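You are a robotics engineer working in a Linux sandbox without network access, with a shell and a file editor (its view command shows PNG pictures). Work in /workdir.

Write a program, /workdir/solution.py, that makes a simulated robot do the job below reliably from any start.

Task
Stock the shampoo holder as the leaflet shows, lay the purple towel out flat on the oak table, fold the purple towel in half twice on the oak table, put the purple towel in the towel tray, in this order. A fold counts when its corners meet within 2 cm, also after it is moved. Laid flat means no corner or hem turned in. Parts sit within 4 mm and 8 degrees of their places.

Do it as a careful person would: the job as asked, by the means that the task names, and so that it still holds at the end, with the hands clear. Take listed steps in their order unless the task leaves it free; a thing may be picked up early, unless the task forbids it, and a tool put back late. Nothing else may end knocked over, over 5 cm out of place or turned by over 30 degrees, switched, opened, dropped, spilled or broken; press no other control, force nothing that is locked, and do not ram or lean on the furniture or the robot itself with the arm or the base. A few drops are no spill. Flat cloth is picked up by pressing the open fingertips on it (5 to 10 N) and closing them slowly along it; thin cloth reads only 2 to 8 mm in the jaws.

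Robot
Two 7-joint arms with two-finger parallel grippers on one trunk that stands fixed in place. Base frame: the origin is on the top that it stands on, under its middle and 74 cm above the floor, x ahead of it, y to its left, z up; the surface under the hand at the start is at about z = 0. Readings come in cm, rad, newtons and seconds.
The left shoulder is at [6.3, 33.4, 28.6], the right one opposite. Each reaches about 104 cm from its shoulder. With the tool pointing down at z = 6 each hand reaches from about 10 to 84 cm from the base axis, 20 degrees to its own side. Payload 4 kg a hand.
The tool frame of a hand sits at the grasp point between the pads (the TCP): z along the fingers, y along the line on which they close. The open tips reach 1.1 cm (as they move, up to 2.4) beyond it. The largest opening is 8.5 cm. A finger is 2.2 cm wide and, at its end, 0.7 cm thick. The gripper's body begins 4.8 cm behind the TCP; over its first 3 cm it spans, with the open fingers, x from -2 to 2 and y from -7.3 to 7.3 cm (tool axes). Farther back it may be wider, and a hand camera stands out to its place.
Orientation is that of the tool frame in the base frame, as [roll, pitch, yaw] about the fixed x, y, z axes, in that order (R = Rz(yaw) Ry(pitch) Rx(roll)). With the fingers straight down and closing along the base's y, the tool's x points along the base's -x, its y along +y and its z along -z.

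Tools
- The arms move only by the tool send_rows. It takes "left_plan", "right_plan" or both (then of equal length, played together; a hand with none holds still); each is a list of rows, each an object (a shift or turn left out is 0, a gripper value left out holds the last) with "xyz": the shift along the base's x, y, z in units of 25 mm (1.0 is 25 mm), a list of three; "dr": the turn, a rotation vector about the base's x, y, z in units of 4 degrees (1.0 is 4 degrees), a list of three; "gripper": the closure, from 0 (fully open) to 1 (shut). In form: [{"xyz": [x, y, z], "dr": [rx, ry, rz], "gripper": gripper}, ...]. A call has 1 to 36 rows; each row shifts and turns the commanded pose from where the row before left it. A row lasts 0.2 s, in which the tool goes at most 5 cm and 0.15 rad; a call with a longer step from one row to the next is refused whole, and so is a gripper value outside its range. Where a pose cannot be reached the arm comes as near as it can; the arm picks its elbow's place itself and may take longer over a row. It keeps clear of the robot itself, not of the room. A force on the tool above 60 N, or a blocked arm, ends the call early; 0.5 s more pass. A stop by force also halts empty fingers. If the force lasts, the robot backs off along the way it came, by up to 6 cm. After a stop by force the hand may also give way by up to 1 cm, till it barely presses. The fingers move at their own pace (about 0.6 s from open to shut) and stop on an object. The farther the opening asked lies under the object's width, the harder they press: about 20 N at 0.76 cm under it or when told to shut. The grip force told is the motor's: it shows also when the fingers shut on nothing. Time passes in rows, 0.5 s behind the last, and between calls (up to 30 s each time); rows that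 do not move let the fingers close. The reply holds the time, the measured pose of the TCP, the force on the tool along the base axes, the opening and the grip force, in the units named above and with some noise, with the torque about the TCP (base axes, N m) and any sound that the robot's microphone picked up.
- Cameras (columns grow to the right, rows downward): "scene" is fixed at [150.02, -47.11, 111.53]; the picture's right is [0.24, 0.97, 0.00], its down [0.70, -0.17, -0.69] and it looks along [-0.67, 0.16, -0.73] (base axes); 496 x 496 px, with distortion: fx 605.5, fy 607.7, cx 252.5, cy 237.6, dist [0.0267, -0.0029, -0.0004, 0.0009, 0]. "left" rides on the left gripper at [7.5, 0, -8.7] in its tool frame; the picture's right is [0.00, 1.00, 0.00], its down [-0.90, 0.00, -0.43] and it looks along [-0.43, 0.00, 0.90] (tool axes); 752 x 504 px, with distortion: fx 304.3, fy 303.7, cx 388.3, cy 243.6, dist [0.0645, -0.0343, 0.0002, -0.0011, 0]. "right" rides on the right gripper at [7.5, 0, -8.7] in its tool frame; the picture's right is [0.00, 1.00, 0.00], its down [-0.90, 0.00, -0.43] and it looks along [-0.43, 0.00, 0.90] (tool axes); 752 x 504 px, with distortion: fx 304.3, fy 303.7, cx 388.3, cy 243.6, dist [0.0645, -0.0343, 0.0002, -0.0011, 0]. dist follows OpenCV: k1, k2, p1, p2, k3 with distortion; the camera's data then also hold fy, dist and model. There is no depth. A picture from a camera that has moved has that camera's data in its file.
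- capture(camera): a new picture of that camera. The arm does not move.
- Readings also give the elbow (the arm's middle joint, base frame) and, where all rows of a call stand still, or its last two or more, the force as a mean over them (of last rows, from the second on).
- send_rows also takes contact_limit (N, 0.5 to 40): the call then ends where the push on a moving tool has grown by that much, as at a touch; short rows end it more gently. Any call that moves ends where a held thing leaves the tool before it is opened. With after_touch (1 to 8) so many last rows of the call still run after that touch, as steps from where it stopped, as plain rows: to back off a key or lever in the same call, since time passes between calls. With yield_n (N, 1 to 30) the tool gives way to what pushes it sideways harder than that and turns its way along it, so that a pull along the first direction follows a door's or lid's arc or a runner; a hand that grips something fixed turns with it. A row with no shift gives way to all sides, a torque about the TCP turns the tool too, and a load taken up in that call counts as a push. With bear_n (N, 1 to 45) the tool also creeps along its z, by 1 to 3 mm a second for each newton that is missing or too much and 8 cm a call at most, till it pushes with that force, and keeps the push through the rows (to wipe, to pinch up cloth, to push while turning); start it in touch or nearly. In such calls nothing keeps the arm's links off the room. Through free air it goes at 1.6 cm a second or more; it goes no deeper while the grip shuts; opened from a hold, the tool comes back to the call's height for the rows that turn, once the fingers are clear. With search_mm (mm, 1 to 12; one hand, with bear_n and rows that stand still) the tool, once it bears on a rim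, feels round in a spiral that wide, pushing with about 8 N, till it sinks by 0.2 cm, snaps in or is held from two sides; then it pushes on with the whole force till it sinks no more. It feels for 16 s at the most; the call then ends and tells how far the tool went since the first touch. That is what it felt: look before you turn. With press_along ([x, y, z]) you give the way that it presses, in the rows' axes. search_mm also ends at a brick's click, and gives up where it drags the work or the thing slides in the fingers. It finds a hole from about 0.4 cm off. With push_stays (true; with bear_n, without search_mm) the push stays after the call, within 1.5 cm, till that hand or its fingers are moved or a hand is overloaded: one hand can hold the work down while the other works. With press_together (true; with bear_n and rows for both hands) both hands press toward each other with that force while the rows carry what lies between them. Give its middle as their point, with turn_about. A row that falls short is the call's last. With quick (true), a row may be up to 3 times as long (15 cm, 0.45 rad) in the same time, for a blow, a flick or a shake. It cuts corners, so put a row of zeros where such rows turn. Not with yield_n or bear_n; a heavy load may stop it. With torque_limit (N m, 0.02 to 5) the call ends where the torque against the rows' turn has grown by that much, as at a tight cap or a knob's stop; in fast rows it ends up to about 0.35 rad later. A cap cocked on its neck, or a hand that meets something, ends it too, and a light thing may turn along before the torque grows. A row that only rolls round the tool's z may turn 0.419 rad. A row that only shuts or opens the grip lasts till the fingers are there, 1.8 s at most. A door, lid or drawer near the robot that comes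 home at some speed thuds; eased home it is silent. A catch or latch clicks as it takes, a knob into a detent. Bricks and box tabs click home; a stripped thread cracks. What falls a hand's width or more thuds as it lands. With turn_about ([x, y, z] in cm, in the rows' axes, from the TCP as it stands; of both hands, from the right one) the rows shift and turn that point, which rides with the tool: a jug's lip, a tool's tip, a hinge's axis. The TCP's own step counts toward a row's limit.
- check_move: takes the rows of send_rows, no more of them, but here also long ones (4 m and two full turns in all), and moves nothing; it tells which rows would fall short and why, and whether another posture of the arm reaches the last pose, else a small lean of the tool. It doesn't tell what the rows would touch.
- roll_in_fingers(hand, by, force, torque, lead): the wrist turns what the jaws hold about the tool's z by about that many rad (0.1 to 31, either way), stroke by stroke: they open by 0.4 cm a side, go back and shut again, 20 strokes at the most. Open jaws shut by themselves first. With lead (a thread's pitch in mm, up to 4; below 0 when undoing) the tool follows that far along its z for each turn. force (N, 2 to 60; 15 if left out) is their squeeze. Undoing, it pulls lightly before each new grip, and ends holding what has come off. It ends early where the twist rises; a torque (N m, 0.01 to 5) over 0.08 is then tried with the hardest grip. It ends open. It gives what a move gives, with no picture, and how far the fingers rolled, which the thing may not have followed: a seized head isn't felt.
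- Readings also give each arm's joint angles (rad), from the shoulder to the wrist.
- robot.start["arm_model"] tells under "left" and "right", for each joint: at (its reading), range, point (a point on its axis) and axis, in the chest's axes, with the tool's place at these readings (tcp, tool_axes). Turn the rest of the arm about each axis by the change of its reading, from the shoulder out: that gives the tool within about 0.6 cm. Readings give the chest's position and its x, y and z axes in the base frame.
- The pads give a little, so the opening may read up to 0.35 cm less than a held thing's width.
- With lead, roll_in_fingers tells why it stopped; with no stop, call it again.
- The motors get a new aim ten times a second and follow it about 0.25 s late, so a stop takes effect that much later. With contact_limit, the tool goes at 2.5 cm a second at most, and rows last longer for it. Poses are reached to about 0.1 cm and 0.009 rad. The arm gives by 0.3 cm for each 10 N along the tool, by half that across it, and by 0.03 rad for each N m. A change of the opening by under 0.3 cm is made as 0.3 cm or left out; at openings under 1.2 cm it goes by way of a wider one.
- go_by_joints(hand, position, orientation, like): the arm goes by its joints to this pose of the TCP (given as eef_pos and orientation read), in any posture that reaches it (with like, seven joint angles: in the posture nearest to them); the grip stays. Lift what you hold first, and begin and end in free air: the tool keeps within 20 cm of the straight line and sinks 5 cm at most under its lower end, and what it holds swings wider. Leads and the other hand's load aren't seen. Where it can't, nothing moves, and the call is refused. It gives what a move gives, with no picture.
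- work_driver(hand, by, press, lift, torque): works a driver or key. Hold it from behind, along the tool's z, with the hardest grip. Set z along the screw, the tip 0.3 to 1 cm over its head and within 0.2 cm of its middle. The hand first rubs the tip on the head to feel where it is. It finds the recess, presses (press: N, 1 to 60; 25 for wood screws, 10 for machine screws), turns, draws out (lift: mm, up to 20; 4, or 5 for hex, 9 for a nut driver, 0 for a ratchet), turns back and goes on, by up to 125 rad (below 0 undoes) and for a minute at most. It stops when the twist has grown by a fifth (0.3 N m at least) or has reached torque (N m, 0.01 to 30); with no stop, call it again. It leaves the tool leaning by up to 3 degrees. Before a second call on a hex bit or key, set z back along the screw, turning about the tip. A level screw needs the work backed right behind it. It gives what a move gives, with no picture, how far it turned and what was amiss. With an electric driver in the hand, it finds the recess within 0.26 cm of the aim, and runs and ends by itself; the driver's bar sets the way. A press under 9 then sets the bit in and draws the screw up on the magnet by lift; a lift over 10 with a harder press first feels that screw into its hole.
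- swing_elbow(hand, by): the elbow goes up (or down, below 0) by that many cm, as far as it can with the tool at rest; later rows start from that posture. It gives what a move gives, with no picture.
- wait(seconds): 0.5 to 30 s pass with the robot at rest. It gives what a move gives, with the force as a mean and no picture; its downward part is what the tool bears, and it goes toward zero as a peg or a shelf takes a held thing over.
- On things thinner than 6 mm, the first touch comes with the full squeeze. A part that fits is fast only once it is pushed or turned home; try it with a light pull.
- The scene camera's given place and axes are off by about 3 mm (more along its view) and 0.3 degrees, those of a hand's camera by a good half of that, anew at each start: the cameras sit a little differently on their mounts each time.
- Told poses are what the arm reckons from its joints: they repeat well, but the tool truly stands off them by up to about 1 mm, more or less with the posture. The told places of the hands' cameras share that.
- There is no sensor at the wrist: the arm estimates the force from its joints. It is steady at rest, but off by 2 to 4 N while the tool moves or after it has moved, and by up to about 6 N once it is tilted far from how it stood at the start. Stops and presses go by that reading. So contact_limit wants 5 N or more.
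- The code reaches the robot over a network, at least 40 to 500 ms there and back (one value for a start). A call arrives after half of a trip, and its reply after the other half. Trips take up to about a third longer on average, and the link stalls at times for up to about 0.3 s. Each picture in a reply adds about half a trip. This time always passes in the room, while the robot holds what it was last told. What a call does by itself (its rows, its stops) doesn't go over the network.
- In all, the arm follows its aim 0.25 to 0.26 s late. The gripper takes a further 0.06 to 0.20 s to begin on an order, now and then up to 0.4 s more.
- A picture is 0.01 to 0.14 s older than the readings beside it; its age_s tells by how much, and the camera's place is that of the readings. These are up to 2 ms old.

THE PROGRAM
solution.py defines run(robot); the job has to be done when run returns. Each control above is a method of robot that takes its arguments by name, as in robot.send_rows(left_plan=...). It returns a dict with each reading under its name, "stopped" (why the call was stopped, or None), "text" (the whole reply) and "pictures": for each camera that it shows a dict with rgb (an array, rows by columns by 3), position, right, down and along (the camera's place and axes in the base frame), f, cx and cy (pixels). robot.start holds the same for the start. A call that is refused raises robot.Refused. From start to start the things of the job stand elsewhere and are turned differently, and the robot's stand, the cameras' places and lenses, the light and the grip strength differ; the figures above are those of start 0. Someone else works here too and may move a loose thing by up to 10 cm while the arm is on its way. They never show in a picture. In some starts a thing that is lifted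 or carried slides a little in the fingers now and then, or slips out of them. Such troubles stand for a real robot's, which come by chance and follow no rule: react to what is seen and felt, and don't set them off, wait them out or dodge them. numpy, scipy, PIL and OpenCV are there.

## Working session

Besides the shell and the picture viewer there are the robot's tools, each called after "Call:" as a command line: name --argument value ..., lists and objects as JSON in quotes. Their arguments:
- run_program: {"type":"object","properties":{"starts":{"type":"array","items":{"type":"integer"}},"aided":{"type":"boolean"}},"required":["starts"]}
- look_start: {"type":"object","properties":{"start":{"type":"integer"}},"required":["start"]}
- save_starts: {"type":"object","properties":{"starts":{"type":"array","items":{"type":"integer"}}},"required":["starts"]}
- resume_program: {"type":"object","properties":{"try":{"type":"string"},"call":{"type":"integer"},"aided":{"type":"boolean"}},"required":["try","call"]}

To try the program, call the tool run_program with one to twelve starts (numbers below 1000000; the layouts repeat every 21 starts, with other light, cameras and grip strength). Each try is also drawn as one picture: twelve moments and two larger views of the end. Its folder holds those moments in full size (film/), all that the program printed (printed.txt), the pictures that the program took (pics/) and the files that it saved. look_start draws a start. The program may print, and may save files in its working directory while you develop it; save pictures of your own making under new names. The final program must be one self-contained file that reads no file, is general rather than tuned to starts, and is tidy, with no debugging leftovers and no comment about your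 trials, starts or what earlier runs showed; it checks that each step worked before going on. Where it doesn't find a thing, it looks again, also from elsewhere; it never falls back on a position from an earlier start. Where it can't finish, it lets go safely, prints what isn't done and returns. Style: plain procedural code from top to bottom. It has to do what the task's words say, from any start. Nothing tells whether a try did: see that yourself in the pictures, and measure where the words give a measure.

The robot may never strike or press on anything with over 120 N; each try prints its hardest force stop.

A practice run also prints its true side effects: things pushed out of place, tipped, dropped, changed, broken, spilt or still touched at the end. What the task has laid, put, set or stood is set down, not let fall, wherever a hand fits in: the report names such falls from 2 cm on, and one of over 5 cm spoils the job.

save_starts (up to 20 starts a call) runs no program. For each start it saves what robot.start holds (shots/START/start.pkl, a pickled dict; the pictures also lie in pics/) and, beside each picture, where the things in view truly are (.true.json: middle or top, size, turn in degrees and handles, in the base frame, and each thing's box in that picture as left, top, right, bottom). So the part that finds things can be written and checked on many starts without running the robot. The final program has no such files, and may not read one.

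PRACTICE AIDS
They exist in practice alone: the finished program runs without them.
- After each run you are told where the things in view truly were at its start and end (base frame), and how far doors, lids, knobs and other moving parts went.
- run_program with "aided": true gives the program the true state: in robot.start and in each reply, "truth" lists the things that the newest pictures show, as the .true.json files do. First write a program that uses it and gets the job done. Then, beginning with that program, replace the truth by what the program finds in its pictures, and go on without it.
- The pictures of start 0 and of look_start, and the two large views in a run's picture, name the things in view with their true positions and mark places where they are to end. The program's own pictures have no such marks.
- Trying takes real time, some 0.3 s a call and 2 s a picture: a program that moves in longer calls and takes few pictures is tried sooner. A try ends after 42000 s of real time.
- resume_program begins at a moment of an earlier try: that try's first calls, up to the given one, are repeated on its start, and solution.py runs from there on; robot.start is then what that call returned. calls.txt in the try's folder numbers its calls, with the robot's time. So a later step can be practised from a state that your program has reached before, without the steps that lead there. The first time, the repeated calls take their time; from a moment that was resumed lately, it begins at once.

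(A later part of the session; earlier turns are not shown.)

```bash
cd /workdir; cat src/b_see.py
```

```text
# ---------------------------------------------------------------- the things of the job

TABLE, TRAY, LEAFLET, HOLDER = (119.0, 73.5), (20.0, 29.0), (42.0, 19.3), (17.4, 13.8)
LEAFLET_TOP = (-4.3, 26.5)
PLATE = 0.8

# In the leaflet's order. Sections are (radius, bottom, top), and the crown is the one best seen from above.
# A grip is (width, height) and a ring (outer radius, top); a part settles upright from the given lean.
# Seats are in the holder's frame, which has its label at -y.
BOTTLE = dict(sections=[(1.85, 0.2, 8.1), (1.37, 8.1, 11.2)], coloured=(2.5, 5.0, 8.0), crown=('pale', 1),
              grip=(3.75, 6.8), ring=(2.4, 3.0), settles=0.05)
PARTS = {
    'shampoo bottle': dict(BOTTLE, colour='teal', seat=(-5.92, 3.58)),
    'rinse bottle': dict(BOTTLE, colour='pink', seat=(0.0, 3.58)),
    'tonic bottle': dict(BOTTLE, colour='green', seat=(5.92, 3.58)),
    'mask tub': dict(sections=[(2.3, 0.1, 3.1), (2.47, 3.1, 3.9)], coloured=(4.0,), crown=('yellow', 1),
                     grip=(4.9, 3.1), ring=(2.9, 2.2), settles=0.4, colour='yellow', seat=(-3.9, -2.88)),
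    'scalp brush': dict(sections=[(2.55, 0.74, 1.34), (1.45, 1.34, 4.44)], coloured=(2.0, 4.0), crown=('orange', 0),
                        grip=(3.0, 3.7), ring=(3.05, 2.2), settles=0.5, colour='orange', seat=(3.9, -2.88)),
}
# Range of hue in degrees and least saturation, in the plane of log(red / green) and log(blue / green).
COLOURS = {'teal': (150, 215, 0.35), 'pink': (-8, 36, 0.25), 'green': (-140, -102, 0.5),
           'yellow': (-101, -80, 0.45), 'orange': (-80, -30, 0.68), 'purple': (31, 90, 0.15)}
SURVEY = [(0.8, 44, 44, -0.55), (0.2, 50, 44, -0.55), (-0.45, 50, 44, -0.55), (-0.45, 46, 38, 0.0), (0.3, 46, 38, 0.0)]
SLIDE = np.eye(6)[:2]
CELL = 0.5
GRID = np.stack(np.meshgrid(np.arange(-50, 110, CELL), np.arange(-100, 100, CELL)), -1)


# ---------------------------------------------------------------- pictures

def ramp(value, middle, width):
    return np.clip(0.5 + (value - middle) / width, 0, 1).astype(np.float32)


def project(view, points):
    """Pixel places of points; those behind the camera or far outside its field land off the picture."""
    x, y, z = np.moveaxis((points - view['position']) @ view['axes'].T, -1, 0)
    x, y = x / np.maximum(z, 1e-3), y / np.maximum(z, 1e-3)
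    far = (x * x + y * y > 2.4) | (z < 1)
    x, y = np.where(far, 0, x), np.where(far, 0, y)
    k1, k2, p1, p2, k3 = view['dist']
    r = x * x + y * y
    gain = 1 + r * (k1 + r * (k2 + r * k3))
    column = view['f'] * (x * gain + 2 * p1 * x * y + p2 * (r + 2 * x * x)) + view['cx']
    row = view['fy'] * (y * gain + p1 * (r + 2 * y * y) + 2 * p2 * x * y) + view['cy']
    return np.where(far[..., None], -50.0, np.stack([column, row], -1))


def sample(view, layer, points):
    """A layer's values where the points show in the view, and whether they show there."""
    pixels = np.moveaxis(project(view, points)[..., ::-1], -1, 0)
    return [ndimage.map_coordinates(view[name], pixels, order=order) for name, order in ((layer, 1), ('usable', 0))]


def blank_out(view, points):
    """Marks the convex outline of some points as unusable."""
    local = (points - view['position']) @ view['axes'].T
    pixels = local[:, :2] / np.maximum(local[:, 2:], 0.3) * view['f'] * 1.015 + (view['cx'], view['cy'])
    cv2.fillConvexPoly(view['usable'], cv2.convexHull(np.clip(pixels, -9999, 9999).astype(np.int32)), 0)


def digest(camera, picture):
    """A picture as a view: the camera's data and one layer, from 0 to 1, for each kind of surface."""
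    view = {key: picture[key] for key in ('f', 'cx', 'cy')}
    view.update(camera=camera, fy=picture.get('fy', picture['f']), dist=picture.get('dist', np.zeros(5)),
                axes=np.array([picture[key] for key in ('right', 'down', 'along')], float))
    view['position'] = np.array(picture['position'], float) + state.get(('mount', camera), np.zeros(3)) @ view['axes']
    rgb = cv2.GaussianBlur(np.asarray(picture['rgb'], np.float32), (0, 0), 0.7) + 6
    red, blue = np.log(rgb[..., 0] / rgb[..., 1]), np.log(rgb[..., 2] / rgb[..., 1])
    light = rgb.max(-1)
    wood = (red > 0.05) & (red < 0.5) & (blue < -0.27) & (blue > -0.6) & (light > 90)
    oak_red, oak_blue, oak_light = [np.median(x[wood]) for x in (red, blue, light)] if wood.sum() > 500 else (0.23, -0.38, 190)
    red = red - np.clip(oak_red + 0.6 * oak_blue, -0.05, 0.12)
    hue, saturation = np.degrees(np.arctan2(blue, red)), np.hypot(red, blue)
    for name, (low, high, least) in COLOURS.items():
        off = abs((hue - (low + high) / 2 + 180) % 360 - 180)
        view[name] = ramp(-off, (low - high) / 2, 8) * ramp(saturation, least, 0.3 * least) * ramp(light, 35, 20)
    view['dark'] = ramp(-light, -0.55 * oak_light, 0.3 * oak_light) * ramp(-saturation, -0.4, 0.15)
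    view['pale'] = ramp(light, 0.5 * oak_light, 0.2 * oak_light) * ramp(-saturation, -0.18, 0.08)
    view['oak'] = (ramp(-blue, -0.62 * oak_blue, 0.08) * ramp(red, 0.0, 0.06) * ramp(light, 0.35 * oak_light, 20)
                   * (1 - view['yellow']) * (1 - view['orange']))
    view['thing'] = 1 - view['oak']
    view['light'] = light / oak_light
    view['edge'] = np.sqrt(sum(slope ** 2 for slope in np.gradient(np.sqrt(rgb), axis=(0, 1))).sum(-1))
    view['usable'] = np.ones(light.shape, np.float32)
    if camera in HANDS:
        (position, rotation), width = pose(camera), opening(camera)
        tip = fingertip(width) + 0.2
        finger = [(x * across, y, z) for x in (-1, 1) for across, z, sides in
                  ((1.3, tip, (width / 2 - 0.2, width / 2 + 1.0)), (1.7, tip - 4, (width / 2 - 0.3, width / 2 + 2.4)),
                   (2.3, -5.5, (1.0, 7.8))) for y in sides]
        palm = [(x, y, z) for x in (-2.3, 2.3) for y in (-9, 9) for z in (-4.7, -9)]
        for corners in (np.array(finger), np.array(finger) * (1, -1, 1), np.array(palm)):
            blank_out(view, position + corners @ rotation.T)
    return view


def without(view, names):
    """The view with the leaflet's print, the holder's rings or some parts left out."""
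    view = dict(view, usable=view['usable'].copy())
    for name in names:
        if name == 'leaflet':
            blank_out(view, placed(world[name], leaflet_card()))
        for x, y, _, _, _, radius, top in blocks.get(name, []):
            if radius > 0:
                rim = (x, y) + (radius + 0.15) * direction(np.linspace(0, 2 * np.pi, 16, endpoint=False))
                blank_out(view, np.vstack([at_height(rim, 0.0), at_height(rim, top + 0.2)]))
    return view


def look(camera):
    return digest(camera, call('capture', camera=camera)['pictures'][camera])


def from_above(views, layer, height=0.0):
    """A layer on the map's grid: its mean and its greatest value over the views, and where any of them sees."""
    values, seen = np.moveaxis([sample(view, layer, at_height(GRID, height)) for view in views], 1, 0)
    return (values * seen).sum(0) / np.maximum(seen.sum(0), 1), (values * seen).max(0), seen.max(0)


def within(place, size, points=GRID):
    """How far each point lies inside a rectangle."""
    offset, axis = points[..., :2] - place[:2], direction(place[2])
    return np.minimum(size[0] / 2 - abs(offset @ axis), size[1] / 2 - abs(offset @ normal(axis)))


def find_rectangle(inside, around, size, border=3.0):
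    """The place of the rectangle that best covers one map and is bordered by another, and its score up to 1."""
    side = int(np.hypot(*GRID.shape[:2]))
    core, inner, outer = [tuple(2 * int((extent / 2 + more) / CELL) + 1 for extent in size) for more in (-border, 0, border)]

    def band(image, small, large):
        return (np.prod(large) * cv2.blur(image, large) - np.prod(small) * cv2.blur(image, small)) / (np.prod(large) - np.prod(small))

    best = (-np.inf, None)
    for yaw in np.radians(np.arange(0, 180, 3)):
        axes = np.array([direction(yaw), normal(direction(yaw))]).T
        mapping = np.c_[axes, np.array(GRID.shape[1::-1]) / 2 - axes @ (side / 2, side / 2)]
        first, second = [cv2.warpAffine(image.astype(np.float32), mapping, (side, side), flags=cv2.WARP_INVERSE_MAP)
                         for image in (inside, around)]
        score = (cv2.blur(first, inner) + band(first, core, inner) + 2 * band(second, inner, outer)) / 4
        _, top, _, cell = cv2.minMaxLoc(score)
        if top > best[0]:
            best = (top, np.r_[GRID[0, 0] + CELL * (mapping @ (*cell, 1)), yaw])
    return best[1], best[0]


def polygon_outline(corners, spacing=1.0):
    """The outline of a flat polygon: from any eye, its points, their tangents and their outward directions."""
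    points, tangents = [], []
    for start, end in zip(corners, np.roll(corners, -1, 0)):
        shares = np.linspace(0.08, 0.92, int(length(end - start) / spacing))[:, None]
        points.append(start + shares * (end - start))
        tangents.append(np.tile(unit(end - start), (len(shares), 1)))
    points, tangents = np.concatenate(points), np.concatenate(tangents)
    return lambda eye: (points, tangents, points - corners.mean(0))


def in_sections(points, sections, margin):
    """Which points lie in a stack of cylinders along z, grown by a margin."""
    across, along = length(points[..., :2]), points[..., 2]
    return np.any([(across < radius + margin) & (along > bottom - margin) & (along < top + margin)
                   for radius, bottom, top in sections], 0)


def round_outline(sections):
    """The outline of such a stack, which depends on the eye."""
    def outline(eye):
        pieces = []
        for radius, bottom, top in sections:
            graze = np.arccos(min(radius / length(eye[:2]), 1.0))
            angles = np.linspace(-np.pi, np.pi, 48, endpoint=False)
            near_end, far_end = (top, bottom) if eye[2] > (top + bottom) / 2 else (bottom, top)
            heights = np.where((abs(angles) < graze) & ((eye[2] > top) | (eye[2] < bottom)), far_end, near_end)
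            flank = np.arange(bottom, top, 0.3) if graze > 0.3 else np.zeros(0)
            radial = direction(bearing(eye) + np.r_[angles, [graze] * len(flank), [-graze] * len(flank)])
            points = at_height(radius * radial, np.r_[heights, flank, flank])
            tangents = np.vstack([at_height(normal(radial[:len(angles)]), 0.0), np.tile(UP, (2 * len(flank), 1))])
            pieces.append((points, tangents, points - (top + bottom) / 2 * UP))
        points, tangents, outward = map(np.concatenate, zip(*pieces))
        rays = eye + (points - eye) * np.linspace(0.5, 1.6, 220)[:, None, None]
        free = ~in_sections(rays, sections, -0.03).any(0)
        return points[free], tangents[free], outward[free]
    return outline


def fit_outline(views, layer, frame, outline, freedoms, coarse, fine):
    """Moves a frame (origin, rotation) till the thing's outline lies where the layer falls off.

    Freedoms are the allowed motions, each a shift and a turn. Returns the frame and the mean fall, up to 1."""
    (origin, rotation), quality = frame, 0.0
    for band in np.geomspace(coarse, fine, 10):
        steps, found = np.linspace(-band, band, 21), []
        for view in views:
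            points, tangents, outward = (part @ rotation.T for part in outline((view['position'] - origin) @ rotation))
            across = unit(np.cross(origin + points - view['position'], tangents))
            across *= np.sign((across * outward).sum(1, keepdims=True))
            probes = origin + points + steps[:, None, None] * across
            values, seen = sample(view, layer, probes)
            falls = np.maximum(values[:-2] - values[2:], 0) ** 2 if band > 0.33 else sample(view, 'edge', probes[1:-1])[0] ** 4
            offsets = steps[1:-1] @ falls / (falls.sum(0) + 1e-12)
            strength = np.maximum(values[:7].mean(0) - values[-7:].mean(0), 0)
            motion = np.c_[across, np.cross(points, across)] @ freedoms.T
            found.append(np.c_[offsets, strength, length(points), motion][seen.min(0) > 0])
        found = np.concatenate(found)
        if len(found) < 10:
            return frame, 0.0
        offsets, strength, motion, change = found[:, 0], found[:, 1], found[:, 3:], np.zeros(len(freedoms))
        damping = 0.02 * np.diag(length(freedoms[:, :3]) ** 2 + (found[:, 2].mean() * length(freedoms[:, 3:])) ** 2)
        for scale in (1.0, 0.5, 0.25, 0.25):
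            weights = strength / (1 + ((offsets - motion @ change) / (scale * band)) ** 2) ** 2
            change = np.linalg.solve(motion.T * weights @ motion + damping, motion.T * weights @ offsets)
        twist = change @ freedoms
        origin, rotation = origin + twist[:3], turned(twist[3:]) @ rotation
        quality = max(quality, strength.mean()) if band < 2.2 * fine else 0.0
    return (origin, rotation), quality


def fit_place(views, layer, place, corners, coarse, fine):
    """The same for a flat polygon on a thing that can slide and turn on the table."""
    frame = at_height(place, 0.0), turned(place[2] * UP)
    outline = polygon_outline(corners, np.ptp(corners[:, 0]) / 40)
    (origin, rotation), quality = fit_outline(views, layer, frame, outline, np.eye(6)[[0, 1, 5]], coarse, fine)
    return np.r_[origin[:2], bearing(rotation[:, 0])], quality


# ---------------------------------------------------------------- finding the things

def note(name, place):
    """Records where a thing stands and the room that it takes."""
    place = world[name] = np.array(place, float)

    def box(centre, size, top):
        return (*placed(place, centre), place[2], size[0] / 2, size[1] / 2, 0, top)

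    if name == 'holder':
        blocks[name] = [box((0, 0), HOLDER, PLATE)] + [(*seat(part), 0, 0, 0, *PARTS[part]['ring']) for part in PARTS]
        for part in stocked:
            note_part(part, upright(seat(part), PLATE))
    elif name == 'tray':
        rims = [box((side * (TRAY[0] / 2 - 0.3), 0), (0.6, TRAY[1]), 2.2) for side in (-1, 1)]
        blocks[name] = rims + [box((0, side * (TRAY[1] / 2 - 0.3)), (TRAY[0], 0.6), 2.2) for side in (-1, 1)]
    elif name == 'leaflet':
        fronts = np.linspace(LEAFLET[1] / 2, LEAFLET_TOP[0], 9)[:-1]
        tops = np.linspace(0, LEAFLET_TOP[1], 9)[1:]
        blocks[name] = [box((0, (front - 6.0) / 2), (LEAFLET[0], front + 6.0), top) for front, top in zip(fronts, tops)]
        blocks[name].append(box((0, 0), LEAFLET, 2.0))


def note_part(name, frame):
    frames[name] = frame
    origin, axis = frame[0], frame[1][:, 2]
    sine = length(axis[:2])
    blocks[name] = [(*(origin + (bottom + top) / 2 * axis)[:2], bearing(axis), sine * (top - bottom) / 2, 0, radius + 0.1,
                     origin[2] + max(bottom * axis[2], top * axis[2]) + sine * radius + 0.3)
                    for radius, bottom, top in PARTS[name]['sections']]


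def seat(name):
    return placed(world['holder'], PARTS[name]['seat'])


def upright(place, height=0.0):
    return at_height(place, height), np.eye(3)


def leaflet_card():
    x, foot, (back, top) = LEAFLET[0] / 2, LEAFLET[1] / 2, LEAFLET_TOP
    return np.array([(x, foot, 0), (-x, foot, 0), (-x, back, top), (x, back, top)])


def find_furniture(views):
    """Finds table, tray, leaflet and holder."""
    oak, bare, seen = from_above(views, 'oak')
    table, _ = find_rectangle(oak, 1 - oak, TABLE)
    note('table', fit_place(views[:-1], 'oak', table, at_height(rectangle(TABLE), 0.0), 3.0, 1.0)[0])
    on_table = within(world['table'], TABLE) > 0
    bare = bare * on_table
    covered = (1 - bare) * on_table * (1 - from_above(views, 'purple')[0])
    tray, tray_score = find_rectangle(covered * from_above(views, 'pale')[0], bare, TRAY)
    covered = covered * (within(tray, TRAY) < -1)
    leaflet, leaflet_score = find_rectangle(covered, bare, LEAFLET)
    guesses = [(*placed(leaflet, (shift, 0)), leaflet[2] + flip) for shift in (-5, 0, 5) for flip in (0, np.pi)]
    fits = [fit_place(views, 'thing', guess, leaflet_card(), 4.0, 1.2) for guess in guesses]
    leaflet = max(fits, key=lambda fit: fit[1])[0]
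    covered = covered * (within(leaflet, LEAFLET) < -1)
    holder, holder_score = find_rectangle(covered * from_above(views, 'dark')[0], bare, HOLDER, 2.0)
    log('scores', r1([tray_score, leaflet_score, holder_score], 2))
    if min(tray_score, leaflet_score, holder_score) < 0.55:
        raise Trouble('the tray, the leaflet or the holder was not found')
    note('leaflet', leaflet)
    note('tray', fit_place(views, 'thing', tray, at_height(rectangle(TRAY), 2.2), 2.5, 1.0)[0])
    note('holder', fit_place(views, 'dark', holder, at_height(rectangle(HOLDER), PLATE), 1.5, 0.8)[0])


def fit_part(views, name, frame, freedoms, coarse=1.5):
    """Fits a part's frame, at its foot with z along its axis, to the views."""
    views = [dict(without(view, ['leaflet']), own=np.maximum(view[PARTS[name]['colour']], view['pale'])) for view in views]
    return fit_outline(views, 'own', frame, round_outline(PARTS[name]['sections']), freedoms, coarse, 0.2)


def fit_crown(view, name, frame):
    """Where exactly an upright part stands, from a view straight down on it."""
    layer, section = PARTS[name]['crown']
    return fit_outline([view], layer, frame, round_outline([PARTS[name]['sections'][section]]), SLIDE, 0.7, 0.2)


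def spot_part(views, name):
    """The place on the table over which the views agree best on a part's colour, and that agreement."""
    part, views = PARTS[name], [without(view, ['leaflet']) for view in views]
    cells = GRID[within(world['table'], TABLE) > -2]
    points = np.array([at_height(cells, height) for height in part['coloured']])
    values, seen = np.moveaxis([sample(view, part['colour'], points) for view in views], 1, 0)
    score = (values * seen).sum((0, 1)) / (seen.sum((0, 1)) + 0.5 * len(points))
    near = (score > 0.9 * score.max()) & (length(cells - cells[np.argmax(score)]) < 3)
    return (cells[near].mean(0) if near.any() else cells[0]), score.max()


def tour(shift=0.0):
    """Views of the whole table from both hands and from the fixed camera."""
    views = []
    for hand in ('right', 'left'):
        for azimuth, radius, height, tilt in SURVEY:
            try:
                travel(hand, overhead(hand, azimuth + shift, radius, height, tilt), OPEN)
                views.append(look(hand))
            except Trouble:
                straighten(hand, overhead(hand, *SURVEY[0]))
        park(hand)
    return views + [look('scene')]


def survey():
    """Looks the table over and notes where everything stands."""
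    views = tour()
    find_furniture(views)
    spot_towel(views)
    for name in PARTS:
        place, score = spot_part(views, name)
        if score > 0.25:
            note_part(name, fit_part(views, name, upright(place), SLIDE)[0])
    return views


def viewpoint(hand, target, height, headings=HEADINGS, tilts=(-0.25, -0.45, -0.05, -0.65)):
    """A free pose, near to the present one, with the hand's camera at a height straight above a point."""
    angles = np.array([(heading, tilt) for tilt in tilts for heading in headings])
    rotations = np.array([tool(*pair) for pair in angles])
    positions = at_height(target, height) - rotations @ CAMERA
    room = np.minimum(slack(hand, positions, rotations), clearance(hand, (positions, rotations), OPEN) - 2)
    twists = posture(hand, positions, rotations)[4] - posture(hand, *pose(hand))[4]
    best = np.argmax(3 * np.minimum(room, 1.0) - 0.3 * abs(twists) - 2 * abs(angles[:, 1] - tilts[0]))
    return (positions[best], rotations[best]) if room[best] > 0 else None


def look_down(hand, target, height, **choices):
    """A view from straight above a point, taken from higher up or nearer by if need be."""
    inward = unit(SHOULDER[hand][:2] - target[:2])
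    for shift, rise in ((0, 0), (0, 6), (5, 0), (0, 14), (10, 6), (-8, 10), (20, 14)):
        goal = viewpoint(hand, target[:2] + shift * inward, height + rise, **choices)
        if goal is not None:
            travel(hand, goal, OPEN)
            return look(hand)
    raise Trouble('no viewpoint is within reach')
```

```bash
cd /workdir; cat src/c_stock.py; cat src/z_dev.py
```

```text
# ---------------------------------------------------------------- stocking the holder

def fit_holder(view, place):
    view = without(view, ['leaflet', 'holder'] + list(PARTS))
    return fit_place([view], 'dark', place, at_height(rectangle(HOLDER), PLATE), 1.5, 0.18)


def locate_holder(hand):
    """Notes exactly where the holder stands, and returns a view from straight above it."""
    for _ in range(4):
        before = world['holder']
        view = look_down(hand, before, 29)
        place, quality = fit_holder(view, before)
        log('holder', r1(place, 2), r1(quality, 2), TRUTH['shampoo holder']['centre'], TRUTH['shampoo holder']['yaw'])
        if quality < 0.45:
            views = [view, look_down(hand, before + (*random.normal(0, 5, 2), 0), 42)]
            nearby = length(GRID - before[:2]) < 25
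            place = find_rectangle(from_above(views, 'dark')[0] * nearby, from_above(views, 'oak')[1] * nearby, HOLDER, 2.0)[0]
            place[2] = before[2] + wrap(2 * (place[2] - before[2])) / 2
        note('holder', place)
        if quality >= 0.45 and length(place[:2] - before[:2]) < 2:
            return view
    raise Trouble('the holder was not found')


def calibrate(hand):
    """Looks at the holder from four sides, to learn how the camera sits and which way round the holder is."""
    locate_holder(hand)
    views, rows, seen = [], [np.eye(5)[2:] * 0.1], [np.zeros(3)]
    outline = polygon_outline(at_height(rectangle(HOLDER), PLATE), 0.4)
    for turn, tilt in ((0.9, -0.05), (2.4, -0.45), (3.9, -0.05), (5.4, -0.45)):
        headings = bearing(world['holder'][:2] - SHOULDER[hand][:2]) + turn + np.arange(-0.45, 0.5, 0.15)
        view = look_down(hand, world['holder'], 29, headings=headings, tilts=(tilt, -0.25, -0.5 - tilt))
        place, quality = fit_holder(view, world['holder'])
        if quality > 0.45 and length(place[:2] - world['holder'][:2]) < 1:
            frame = at_height(place, 0.0), turned(place[2] * UP)
            view = without(view, ['leaflet'] + list(PARTS))
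            seen.append(fit_outline([without(view, ['holder'])], 'dark', frame, outline, np.eye(6)[:3], 0.3, 0.18)[0][0])
            rows.append(np.c_[np.eye(3)[:, :2], -view['axes'].T])
            views.append((view, place))
    if len(views) < 3:
        raise Trouble('the holder was not seen well')
    solution = np.linalg.lstsq(np.vstack(rows), np.concatenate(seen), rcond=None)[0]
    log('calib', hand, r1(solution, 2), r1(np.std(np.vstack(rows) @ solution - np.concatenate(seen)), 3))
    state['mount', hand] = solution[2:]
    label = np.array([(x, y, PLATE) for x in np.linspace(-1.4, 1.4, 20) for y in (-6.55, -6.35, -6.15)])
    light = [sum(np.prod(sample(view, 'light', placed(place + (0, 0, flip), label)), 0).mean() for view, place in views)
             for flip in (0, np.pi)]
    log('label', r1(light, 2))
    note('holder', (*solution[:2], world['holder'][2] + np.pi * np.argmax(light)))


def in_seat(name, frame):
    return frame[1][2, 2] > 0.995 and length(frame[0] - at_height(seat(name), PLATE)) < 0.5


def search_part(hand, name):
    """Finds a part that may have been moved, or may lie or lean, from views all round it."""
    place, score = spot_part([look_down(hand, frames[name][0], 36)], name)
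    if score < 0.12:
        place, score = spot_part(tour(), name)
    views = [look_down(hand, place + 11 * direction(angle), 28) for angle in np.arange(4) * np.pi / 2 + random.random()]
    part, views = PARTS[name], [without(view, ['leaflet']) for view in views]
    cells = GRID[length(GRID - place) < 12]
    points = np.concatenate([at_height(cells, height) for height in np.arange(0.5, 11)])
    values, seen = np.moveaxis([sample(view, part['colour'], points) for view in views], 1, 0)
    agreement = (values * seen).sum(0) / (seen.sum(0) + 1)
    if agreement.max() < 0.35:
        raise Trouble(f'the {name} was not found')
    centre = points[agreement > 0.85 * agreement.max()].mean(0)
    best = (-np.inf, None)
    for azimuth, lean in [(0, 0)] + [(azimuth, lean) for lean in (0.5, 1.1, 1.6, 2.2) for azimuth in HEADINGS[::2]]:
        rotation = turned(azimuth * UP) @ turned((0, lean, 0))
        start = centre - np.mean(part['coloured']) * rotation[:, 2], rotation
        freedoms = np.vstack([np.eye(6)[:3], np.c_[np.zeros((2, 3)), rotation.T[:2]]])
        (origin, rotation), quality = fit_part(views, name, start, freedoms, 2.0)
        values, seen = np.moveaxis([sample(view, part['colour'], origin + np.outer(part['coloured'], rotation[:, 2]))
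                                    for view in views], 1, 0)
        score = quality + 0.5 * (values * seen).sum() / (seen.sum() + 0.1)
        best = max(best, (score, (origin, rotation)), key=lambda fit: fit[0])
    origin, rotation = frame = best[1]
    log('search', name, r1(best[0], 2), r1(centre), r1(origin, 2), r1(rotation[:, 2], 2), 'centre', r1(origin + rotation[:, 2] * part['sections'][-1][2] / 2), tr(name))
    if rotation[2, 2] > 0.993:
        levels = [0.0] if within(world['holder'], HOLDER, origin) < -1 else [PLATE, part['ring'][1]]
        frame = fit_part(views, name, upright(origin, min(levels, key=lambda level: abs(level - origin[2]))), SLIDE, 0.6)[0]
    note_part(name, frame)
    (stocked.add if in_seat(name, frame) else stocked.discard)(name)


def locate_part(hand, name):
    """Notes exactly where a part is."""
    for _ in range(4):
        origin, rotation = frames[name]
        if rotation[2, 2] < 1:
            return
        view = look_down(hand, origin, origin[2] + PARTS[name]['sections'][-1][2] + 17)
        frame, quality = fit_crown(view, name, fit_part([view], name, frames[name], SLIDE)[0])
        log('nadir', r1(frame[0], 2), r1(quality, 2), tr(name))
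        if quality < 0.55:
            search_part(hand, name)
        else:
            note_part(name, frame)
            if length(frame[0] - origin) < 1.5:
                return
    raise Trouble(f'the {name} was not seen well')


def grip_position(name, frame, rotation):
    """Where the TCP is when the pads hold a part."""
    width, height = PARTS[name]['grip']
    return frame[0] + height * frame[1][:, 2] - (fingertip(width) - 1.1) * rotation[..., 2]


def rise_to_clear(name):
    """How far above its grip the hand must be for the fingertips to clear a part."""
    return max(PARTS[name]['sections'][-1][2] - PARTS[name]['grip'][1], 2.0) + 3.0


def grip_room(hand, name, frame, rotations, gap):
    """How roomy each way of holding a part is, on the straight way down to it; below 0 it does not work."""
    positions = grip_position(name, frame, rotations) + np.linspace(0, 10, 6)[:, None, None] * UP
    path = positions, np.broadcast_to(rotations, (6, *rotations.shape))
    free = clearance(hand, path, PARTS[name]['grip'][0] + gap, ignore=[name, 'towel'], alone=True).min(0)
    reach = slack(hand, *path).min(0)
    return np.minimum(free, 3.0) + np.minimum(reach, 4.0) / 2 - 20 * (np.maximum(0.1 - free, 0) + np.maximum(-reach, 0))


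def frame_to_grip(name):
    """A part's frame; for one that lies, a frame that leans by just as much as the hand is to turn it."""
    (origin, rotation), height = frames[name], PARTS[name]['grip'][1]
    lean = np.arccos(np.clip(rotation[2, 2], -1, 1))
    if lean < 0.9:
        return frames[name]
    pads = np.maximum(origin + height * rotation[:, 2], (-np.inf, -np.inf, 1.9))
    rotation = turned(bearing(rotation[:, 2]) * UP) @ turned((0, min(lean - PARTS[name]['settles'], 1.55), 0))
    return pads - height * rotation[:, 2], rotation


def plan_part(name, target, hands=HANDS):
    """The best hand and rotations with which to take a part and stand it on a point, and whether they work."""
    frame = frame_to_grip(name)
    axis = frame[1][:, 2]
    lean, best = np.arccos(np.clip(axis[2], -1, 1)), (-np.inf,)
    for hand in hands:
        for tilt in np.arange(-1.5, 0.8, 0.15):
            takes = puts = np.array([tool(heading, tilt) for heading in HEADINGS])
            if lean > 0:
                takes = np.array([tool(bearing(axis), tilt - lean), tool(bearing(axis) + np.pi, tilt + lean)])
            take = grip_room(hand, name, frame, takes, 2.4)
            put = grip_room(hand, name, (target, np.eye(3)), puts, 1.6)
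            works = min(take.max(), put.max()) > 0
            score = take.max() + put.max() - 3 * abs(tilt) + 3 * (('mount', hand) in state) + 20 * works
            score += random.normal(0, min(state['setbacks'], 2))
            if score > best[0]:
                best = (score, hand, takes[np.argmax(take)], puts[np.argmax(put)], works, tilt, take.max(), put.max())
    log('plan', name, best[1], best[4], r1(best[5:], 2), r1([heading_of(best[2]), heading_of(best[3])]))
    return best[1:5]


def free_spots(name, near):
    """Some bare places on the table with room for a part and the hand, the nearest first."""
    cells = at_height(GRID[::8, ::8].reshape(-1, 2), 0.0)
    boxes = stand_boxes() + [box for thing in blocks if thing != name for box in blocks[thing]]
    free = (within(world['table'], TABLE, cells) > 9) & (box_distance(cells, boxes) > 8) & (within(world['tray'], TRAY, cells) < 0)
    return sorted(cells[free], key=lambda cell: length(cell[:2] - near[:2]))[:40:4]


def view_in_hand(hand):
    """A view of the hand's camera, in the tool frame."""
    view, (position, rotation) = look(hand), pose(hand)
    return dict(view, position=(view['position'] - position) @ rotation, axes=view['axes'] @ rotation)


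def follow_slide(name, held, before, after):
    """The frame of a held part after it may have slid, from matching its looks in two views."""
    origin, rotation = held
    rays = np.stack(np.meshgrid(np.arange(-0.3, 0.3, 0.01), np.arange(-0.3, 0.6, 0.01), 1.0), -1).reshape(-1, 3) @ before['axes']
    depths = np.arange(6.0, 22.0, 0.1)
    inside = in_sections((before['position'] - origin + depths[:, None, None] * rays) @ rotation, PARTS[name]['sections'], 0.15)
    skin = (before['position'] + depths[inside.argmax(0), None] * rays)[inside.any(0)]
    skin = skin[sample(before, 'edge', skin)[1] > 0]
    pads = origin + PARTS[name]['grip'][1] * rotation[:, 2]

    def moved(points, change):
        return pads + (change[0], 0, change[1]) + (points - pads) @ turned((0, change[2] / 4, 0)).T

    def pattern(view, points):
        values = np.array([sample(view, layer, points)[0] for layer in ('edges', 'colour')])
        return unit(values - values.mean(1, keepdims=True))

    def mismatch(change):
        return 0.05 * length(change) - (wanted * pattern(after, moved(skin, change))).sum()

    change = np.zeros(3)
    for blur in (6.0, 3.0, 1.5):
        for view in (before, after):
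            view['edges'] = cv2.GaussianBlur(np.sqrt(view['edge']), (0, 0), blur)
            view['colour'] = cv2.GaussianBlur(view[PARTS[name]['colour']], (0, 0), blur)
        wanted, simplex = pattern(before, skin), change + np.eye(4)[:, 1:] * blur / 8
        change = optimize.minimize(mismatch, change, method='Nelder-Mead',
                                   options=dict(initial_simplex=simplex, xatol=0.02, fatol=0.001)).x
    log('slide', r1(change, 2), r1([mismatch(np.zeros(3)), mismatch(change)], 2))
    if length(change) < 0.35 or mismatch(np.zeros(3)) - mismatch(change) < 0.4:
        return held
    return moved(origin, change), turned((0, change[2] / 4, 0)) @ rotation


def pick_part(hand, name, rotation):
    """Grips a part and lifts it a little; returns its frame in the tool frame and a view of it there."""
    frame, width = frame_to_grip(name), PARTS[name]['grip'][0]
    position = grip_position(name, frame, rotation)
    travel(hand, (position + rise_to_clear(name) * UP, rotation), width + 2.4)
    seen, quality = fit_part([look(hand)], name, frames[name], SLIDE, 1.0)
    log('pre', r1(seen[0] - frames[name][0], 2), r1(quality, 2), tr(name))
    if quality < 0.3 or length(seen[0] - frames[name][0]) > 0.7:
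        raise Trouble(f'the {name} is no longer where it was')
    if not move({hand: [(position, rotation)]}, 0.5, contact_limit=8):
        raise Trouble(f'the fingers met something on the way down to the {name}')
    set_opening([hand], width - 0.9)
    log('grip', opening(hand), rel(hand, name))
    if abs(opening(hand) - width + 0.1) > 0.45:
        raise Trouble(f'the {name} is not in the fingers')
    position, rotation = pose(hand)
    held = (frame[0] - position) @ rotation, rotation.T @ frame[1]
    held[0][1] = -PARTS[name]['grip'][1] * held[1][1, 2]
    view = view_in_hand(hand)
    if not move({hand: [(position + 4 * UP, rotation)]}, 1.5):
        raise Trouble(f'the {name} slipped')
    return held, view


def standing(held, foot, rotation):
    """The pose, near to a rotation, in which a held part stands upright on a point."""
    axis = rotation @ held[1][:, 2]
    rotation = turned(np.cross(axis, UP)) @ rotation
    return foot - rotation @ held[0], rotation


def bring_part(hand, name, held, view, target, rotation):
    """Carries a held part over a point and lowers it till it touches; returns its frame in the hand."""
    load = np.array([(*(held[0] + height * held[1][:, 2]), 0, radius) for radius, bottom, top in PARTS[name]['sections']
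                     for height in np.arange(bottom + radius / 2, top + radius / 2, 1.5)])
    low, high = (standing(held, at_height(target, height), rotation) for height in (5.0, 14.0))
    try:
        travel(hand, low, load=load, ignore=[name], step=2.5)
    except Trouble:
        if not holds(hand, name):
            raise
        travel(hand, high, load=load, ignore=[name], step=2.5)
        move({hand: [low]}, 1.5)
    held = follow_slide(name, held, view, view_in_hand(hand))
    log('hover', rel(hand, name), r1(held[0] + held[1][:, 2] * PARTS[name]['sections'][-1][2] / 2, 2), r1(target, 2), true_seat(name))
    if holds(hand, name) and move({hand: [standing(held, at_height(target, 4.0), rotation)]}, 1.0):
        move({hand: [standing(held, target - 0.7 * UP, rotation)]}, 0.25, contact_limit=6)
    if not holds(hand, name):
        raise Trouble(f'the {name} slipped')
    return held


def holds(hand, name):
    return abs(opening(hand) - PARTS[name]['grip'][0] + 0.1) < 0.5


def release_part(hand, name):
    set_opening([hand], PARTS[name]['grip'][0] + 1.6)
    position, rotation = pose(hand)
    move({hand: [(position + rise_to_clear(name) * UP, rotation)]}, 2.0)


def stock_part(hand, name):
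    """Takes a part to its seat; one that lies or is awkward to hold is stood on a bare place instead."""
    locate_part(hand, name)
    if name in stocked:
        return
    lying = frames[name][1][2, 2] < np.cos(0.9)
    for target in ([] if lying else [at_height(seat(name), PLATE)]) + free_spots(name, frames[name][0]):
        _, take, put, works = plan_part(name, target, [hand])
        if works:
            break
    else:
        raise Trouble(f'there is no room to take the {name}')
    held, view = pick_part(hand, name, take)
    now = bring_part(hand, name, held, view, target, put)

    def sunk():
        return (pose(hand)[0] + pose(hand)[1] @ now[0])[2] < (PLATE + PARTS[name]['ring'][1]) / 2

    log('down', r1(pose(hand)[0] + pose(hand)[1] @ now[0], 2), r1(force(hand)), rel(hand, name))
    if target[2] > 0 and not sunk():
        call('send_rows', **{hand + '_plan': [{}] * 3}, bear_n=8, search_mm=7, press_along=[0, 0, -1])
        log('SEARCH', r1(pose(hand)[0] + pose(hand)[1] @ now[0], 2), r1(force(hand)), rel(hand, name))
        if not sunk():
            move({hand: [(pose(hand)[0] + 3 * UP, pose(hand)[1])]}, 1.0)
            target = max(free_spots(name, target), key=lambda spot: grip_room(hand, name, upright(spot), put[None], 1.6)[0])
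            bring_part(hand, name, held, view, target, put)
    release_part(hand, name)
    note_part(name, upright(target, target[2]))
    log('left', tr(name), true_seat(name))
    if target[2] > 0:
        stocked.add(name)
        state['setbacks'] = 0
    elif lying:
        search_part(hand, name)


def recover_part(hand, name):
    """After a mishap: sets down what the hand may still hold, draws back and looks for the part."""
    position, rotation = pose(hand)
    if holds(hand, name):
        move({hand: [(at_height(position, 1.5), rotation)]}, 0.5, contact_limit=6)
    if position[2] < 24:
        release_part(hand, name)
        note_part(name, upright(position))
    blocks.pop(name, None)
    search_part(hand, name)


def stock_holder():
    """Seats the parts in the leaflet's order, checking all that are seated each time."""
    hand = 'right'
    for _ in range(16):
        name = next((name for name in PARTS if name not in stocked), None)
        if name:
            lying = frames[name][1][2, 2] < np.cos(0.9)
            hand = plan_part(name, free_spots(name, frames[name][0])[0] if lying else at_height(seat(name), PLATE))[0]
        try:
            park(other(hand))
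            if ('mount', hand) not in state:
                calibrate(hand)
            view = locate_holder(hand)
            fits = {part: fit_crown(view, part, frames[part]) for part in stocked}
            log('check', [(r1(length(frame[0] - frames[part][0]), 2), r1(quality, 2)) for part, (frame, quality) in fits.items()])
            for part, (frame, quality) in fits.items():
                if quality < 0.35 or not in_seat(part, frame):
                    search_part(hand, part)
        except Trouble as trouble:
            log('TROUBLE', trouble)
            straighten(hand, overhead(hand, *SURVEY[0]))
            continue
        if len(stocked) == len(PARTS):
            return
        name = next(name for name in PARTS if name not in stocked)
        try:
            stock_part(hand, name)
        except Trouble as trouble:
            log('TROUBLE', trouble, tr(name))
            state['setbacks'] += 1
            recover_part(hand, name)
    raise Trouble('a part would not go into its seat')


# ---- development hooks
import builtins, pickle, time, traceback
_log = open('log.txt', 'a')
import collections
TRUTH = collections.defaultdict(lambda: collections.defaultdict(lambda: None))
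def log(*a):
    builtins.print(f"[{state.get('reading', {}).get('clock', 0):.0f}]", *a, file=_log); _log.flush()
def r1(v, n=1): return np.round(np.array(v, float), n).tolist()
_call = call
def call(control, **arguments):
    r = _call(control, **arguments)
    state['calls'] = state.get('calls', 0) + 1
    for t in r.get('truth') or []: TRUTH[t['name']] = t
    if control != 'check_move':
        for l in r['text'].split('\n'):
            k = l.split(':')[0]
            if not (k in ('clock', 'chest position', 'chest axes', 'taken', 'stops so far', 'hardest press of base, trunk or arm so far') or k.split('_', 1)[-1] in ('eef_pos', 'orientation', 'force', 'torque', 'width', 'finger_force', 'joint angles', 'elbow', 'mean force') or 'joints allow' in k or control == 'capture'):
                log('   >', state['calls'], l[:200])
    return r
TN = {'shampoo bottle': 'small shampoo bottle', 'rinse bottle': 'small rinse bottle', 'tonic bottle': 'scalp tonic bottle', 'mask tub': 'small mask tub', 'scalp brush': 'scalp brush'}
def tr(name):
    t = TRUTH.get(TN.get(name, name), {})
    return [t.get('centre')] + [(k, v) for k, v in t.items() if k not in ('name', 'centre', 'box', 'size', 'yaw')]
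def true_seat(name):
    t = TRUTH.get('shampoo holder')
    return state.get('aided') and r1(placed(np.array([*t['centre'][:2], np.radians(t['yaw'])]), PARTS[name]['seat']), 2)
_digest = digest
def digest(camera, picture):
    v = _digest(camera, picture)
    state['shots'] = n = state.get('shots', 0) + 1
    keep = {k: picture[k] for k in picture if k != 'rgb'}
    pickle.dump(dict(keep, name=camera, png=cv2.imencode('.png', np.asarray(picture['rgb']))[1], truth={k: dict(v) for k, v in TRUTH.items()}, world=dict(world), blocks=dict(blocks), frames=dict(frames), stocked=set(stocked),
                     state={k: x for k, x in state.items() if k not in ('robot', 'reading')},
                     reading={k: x for k, x in state['reading'].items() if k not in ('pictures', 'truth')}), open(f'shot{n:03d}.pkl', 'wb'))
    log('   shot', n, camera, 'call', state.get('calls'))
    return v
def rel(hand, name):
    if not state.get('aided'): return None
    call('check_move', left_plan=[{}])
    P, R = pose(hand)
    return r1((np.array(TRUTH[TN[name]]['centre']) - P) @ R, 2), tr(name)
import collections
def tt():
    if not state.get('aided'): return None
    call('check_move', left_plan=[{}])
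    t = TRUTH['purple towel']; C = np.array(t['own_corners'])
    s = f"T {t['own_corners']} open {t['lies_open']} top {t['top_z']}"
    if t['lies_open'] < 0.56: s += ' gaps ' + ' '.join(f"{i}{j}:{length((C[i] - C[j])[:2]):.1f}" for i, j in ((0, 1), (3, 2), (0, 3), (1, 2), (0, 2), (1, 3)))
    return s
V = dict(shear=0.9, short1=3.0, short2=5.1, v2=5.6, side2=0.45, v3=3.2, pull=7.7, at=(15.0, 2.6), rounds=13,
         lay=((-16, -5, 22), (-15, -4.8, 15), (-5, -1.8, 9), (-1, -0.4, 6.5), (1.0, 0.3, 6.0), (0, 0, 4.6)))
```

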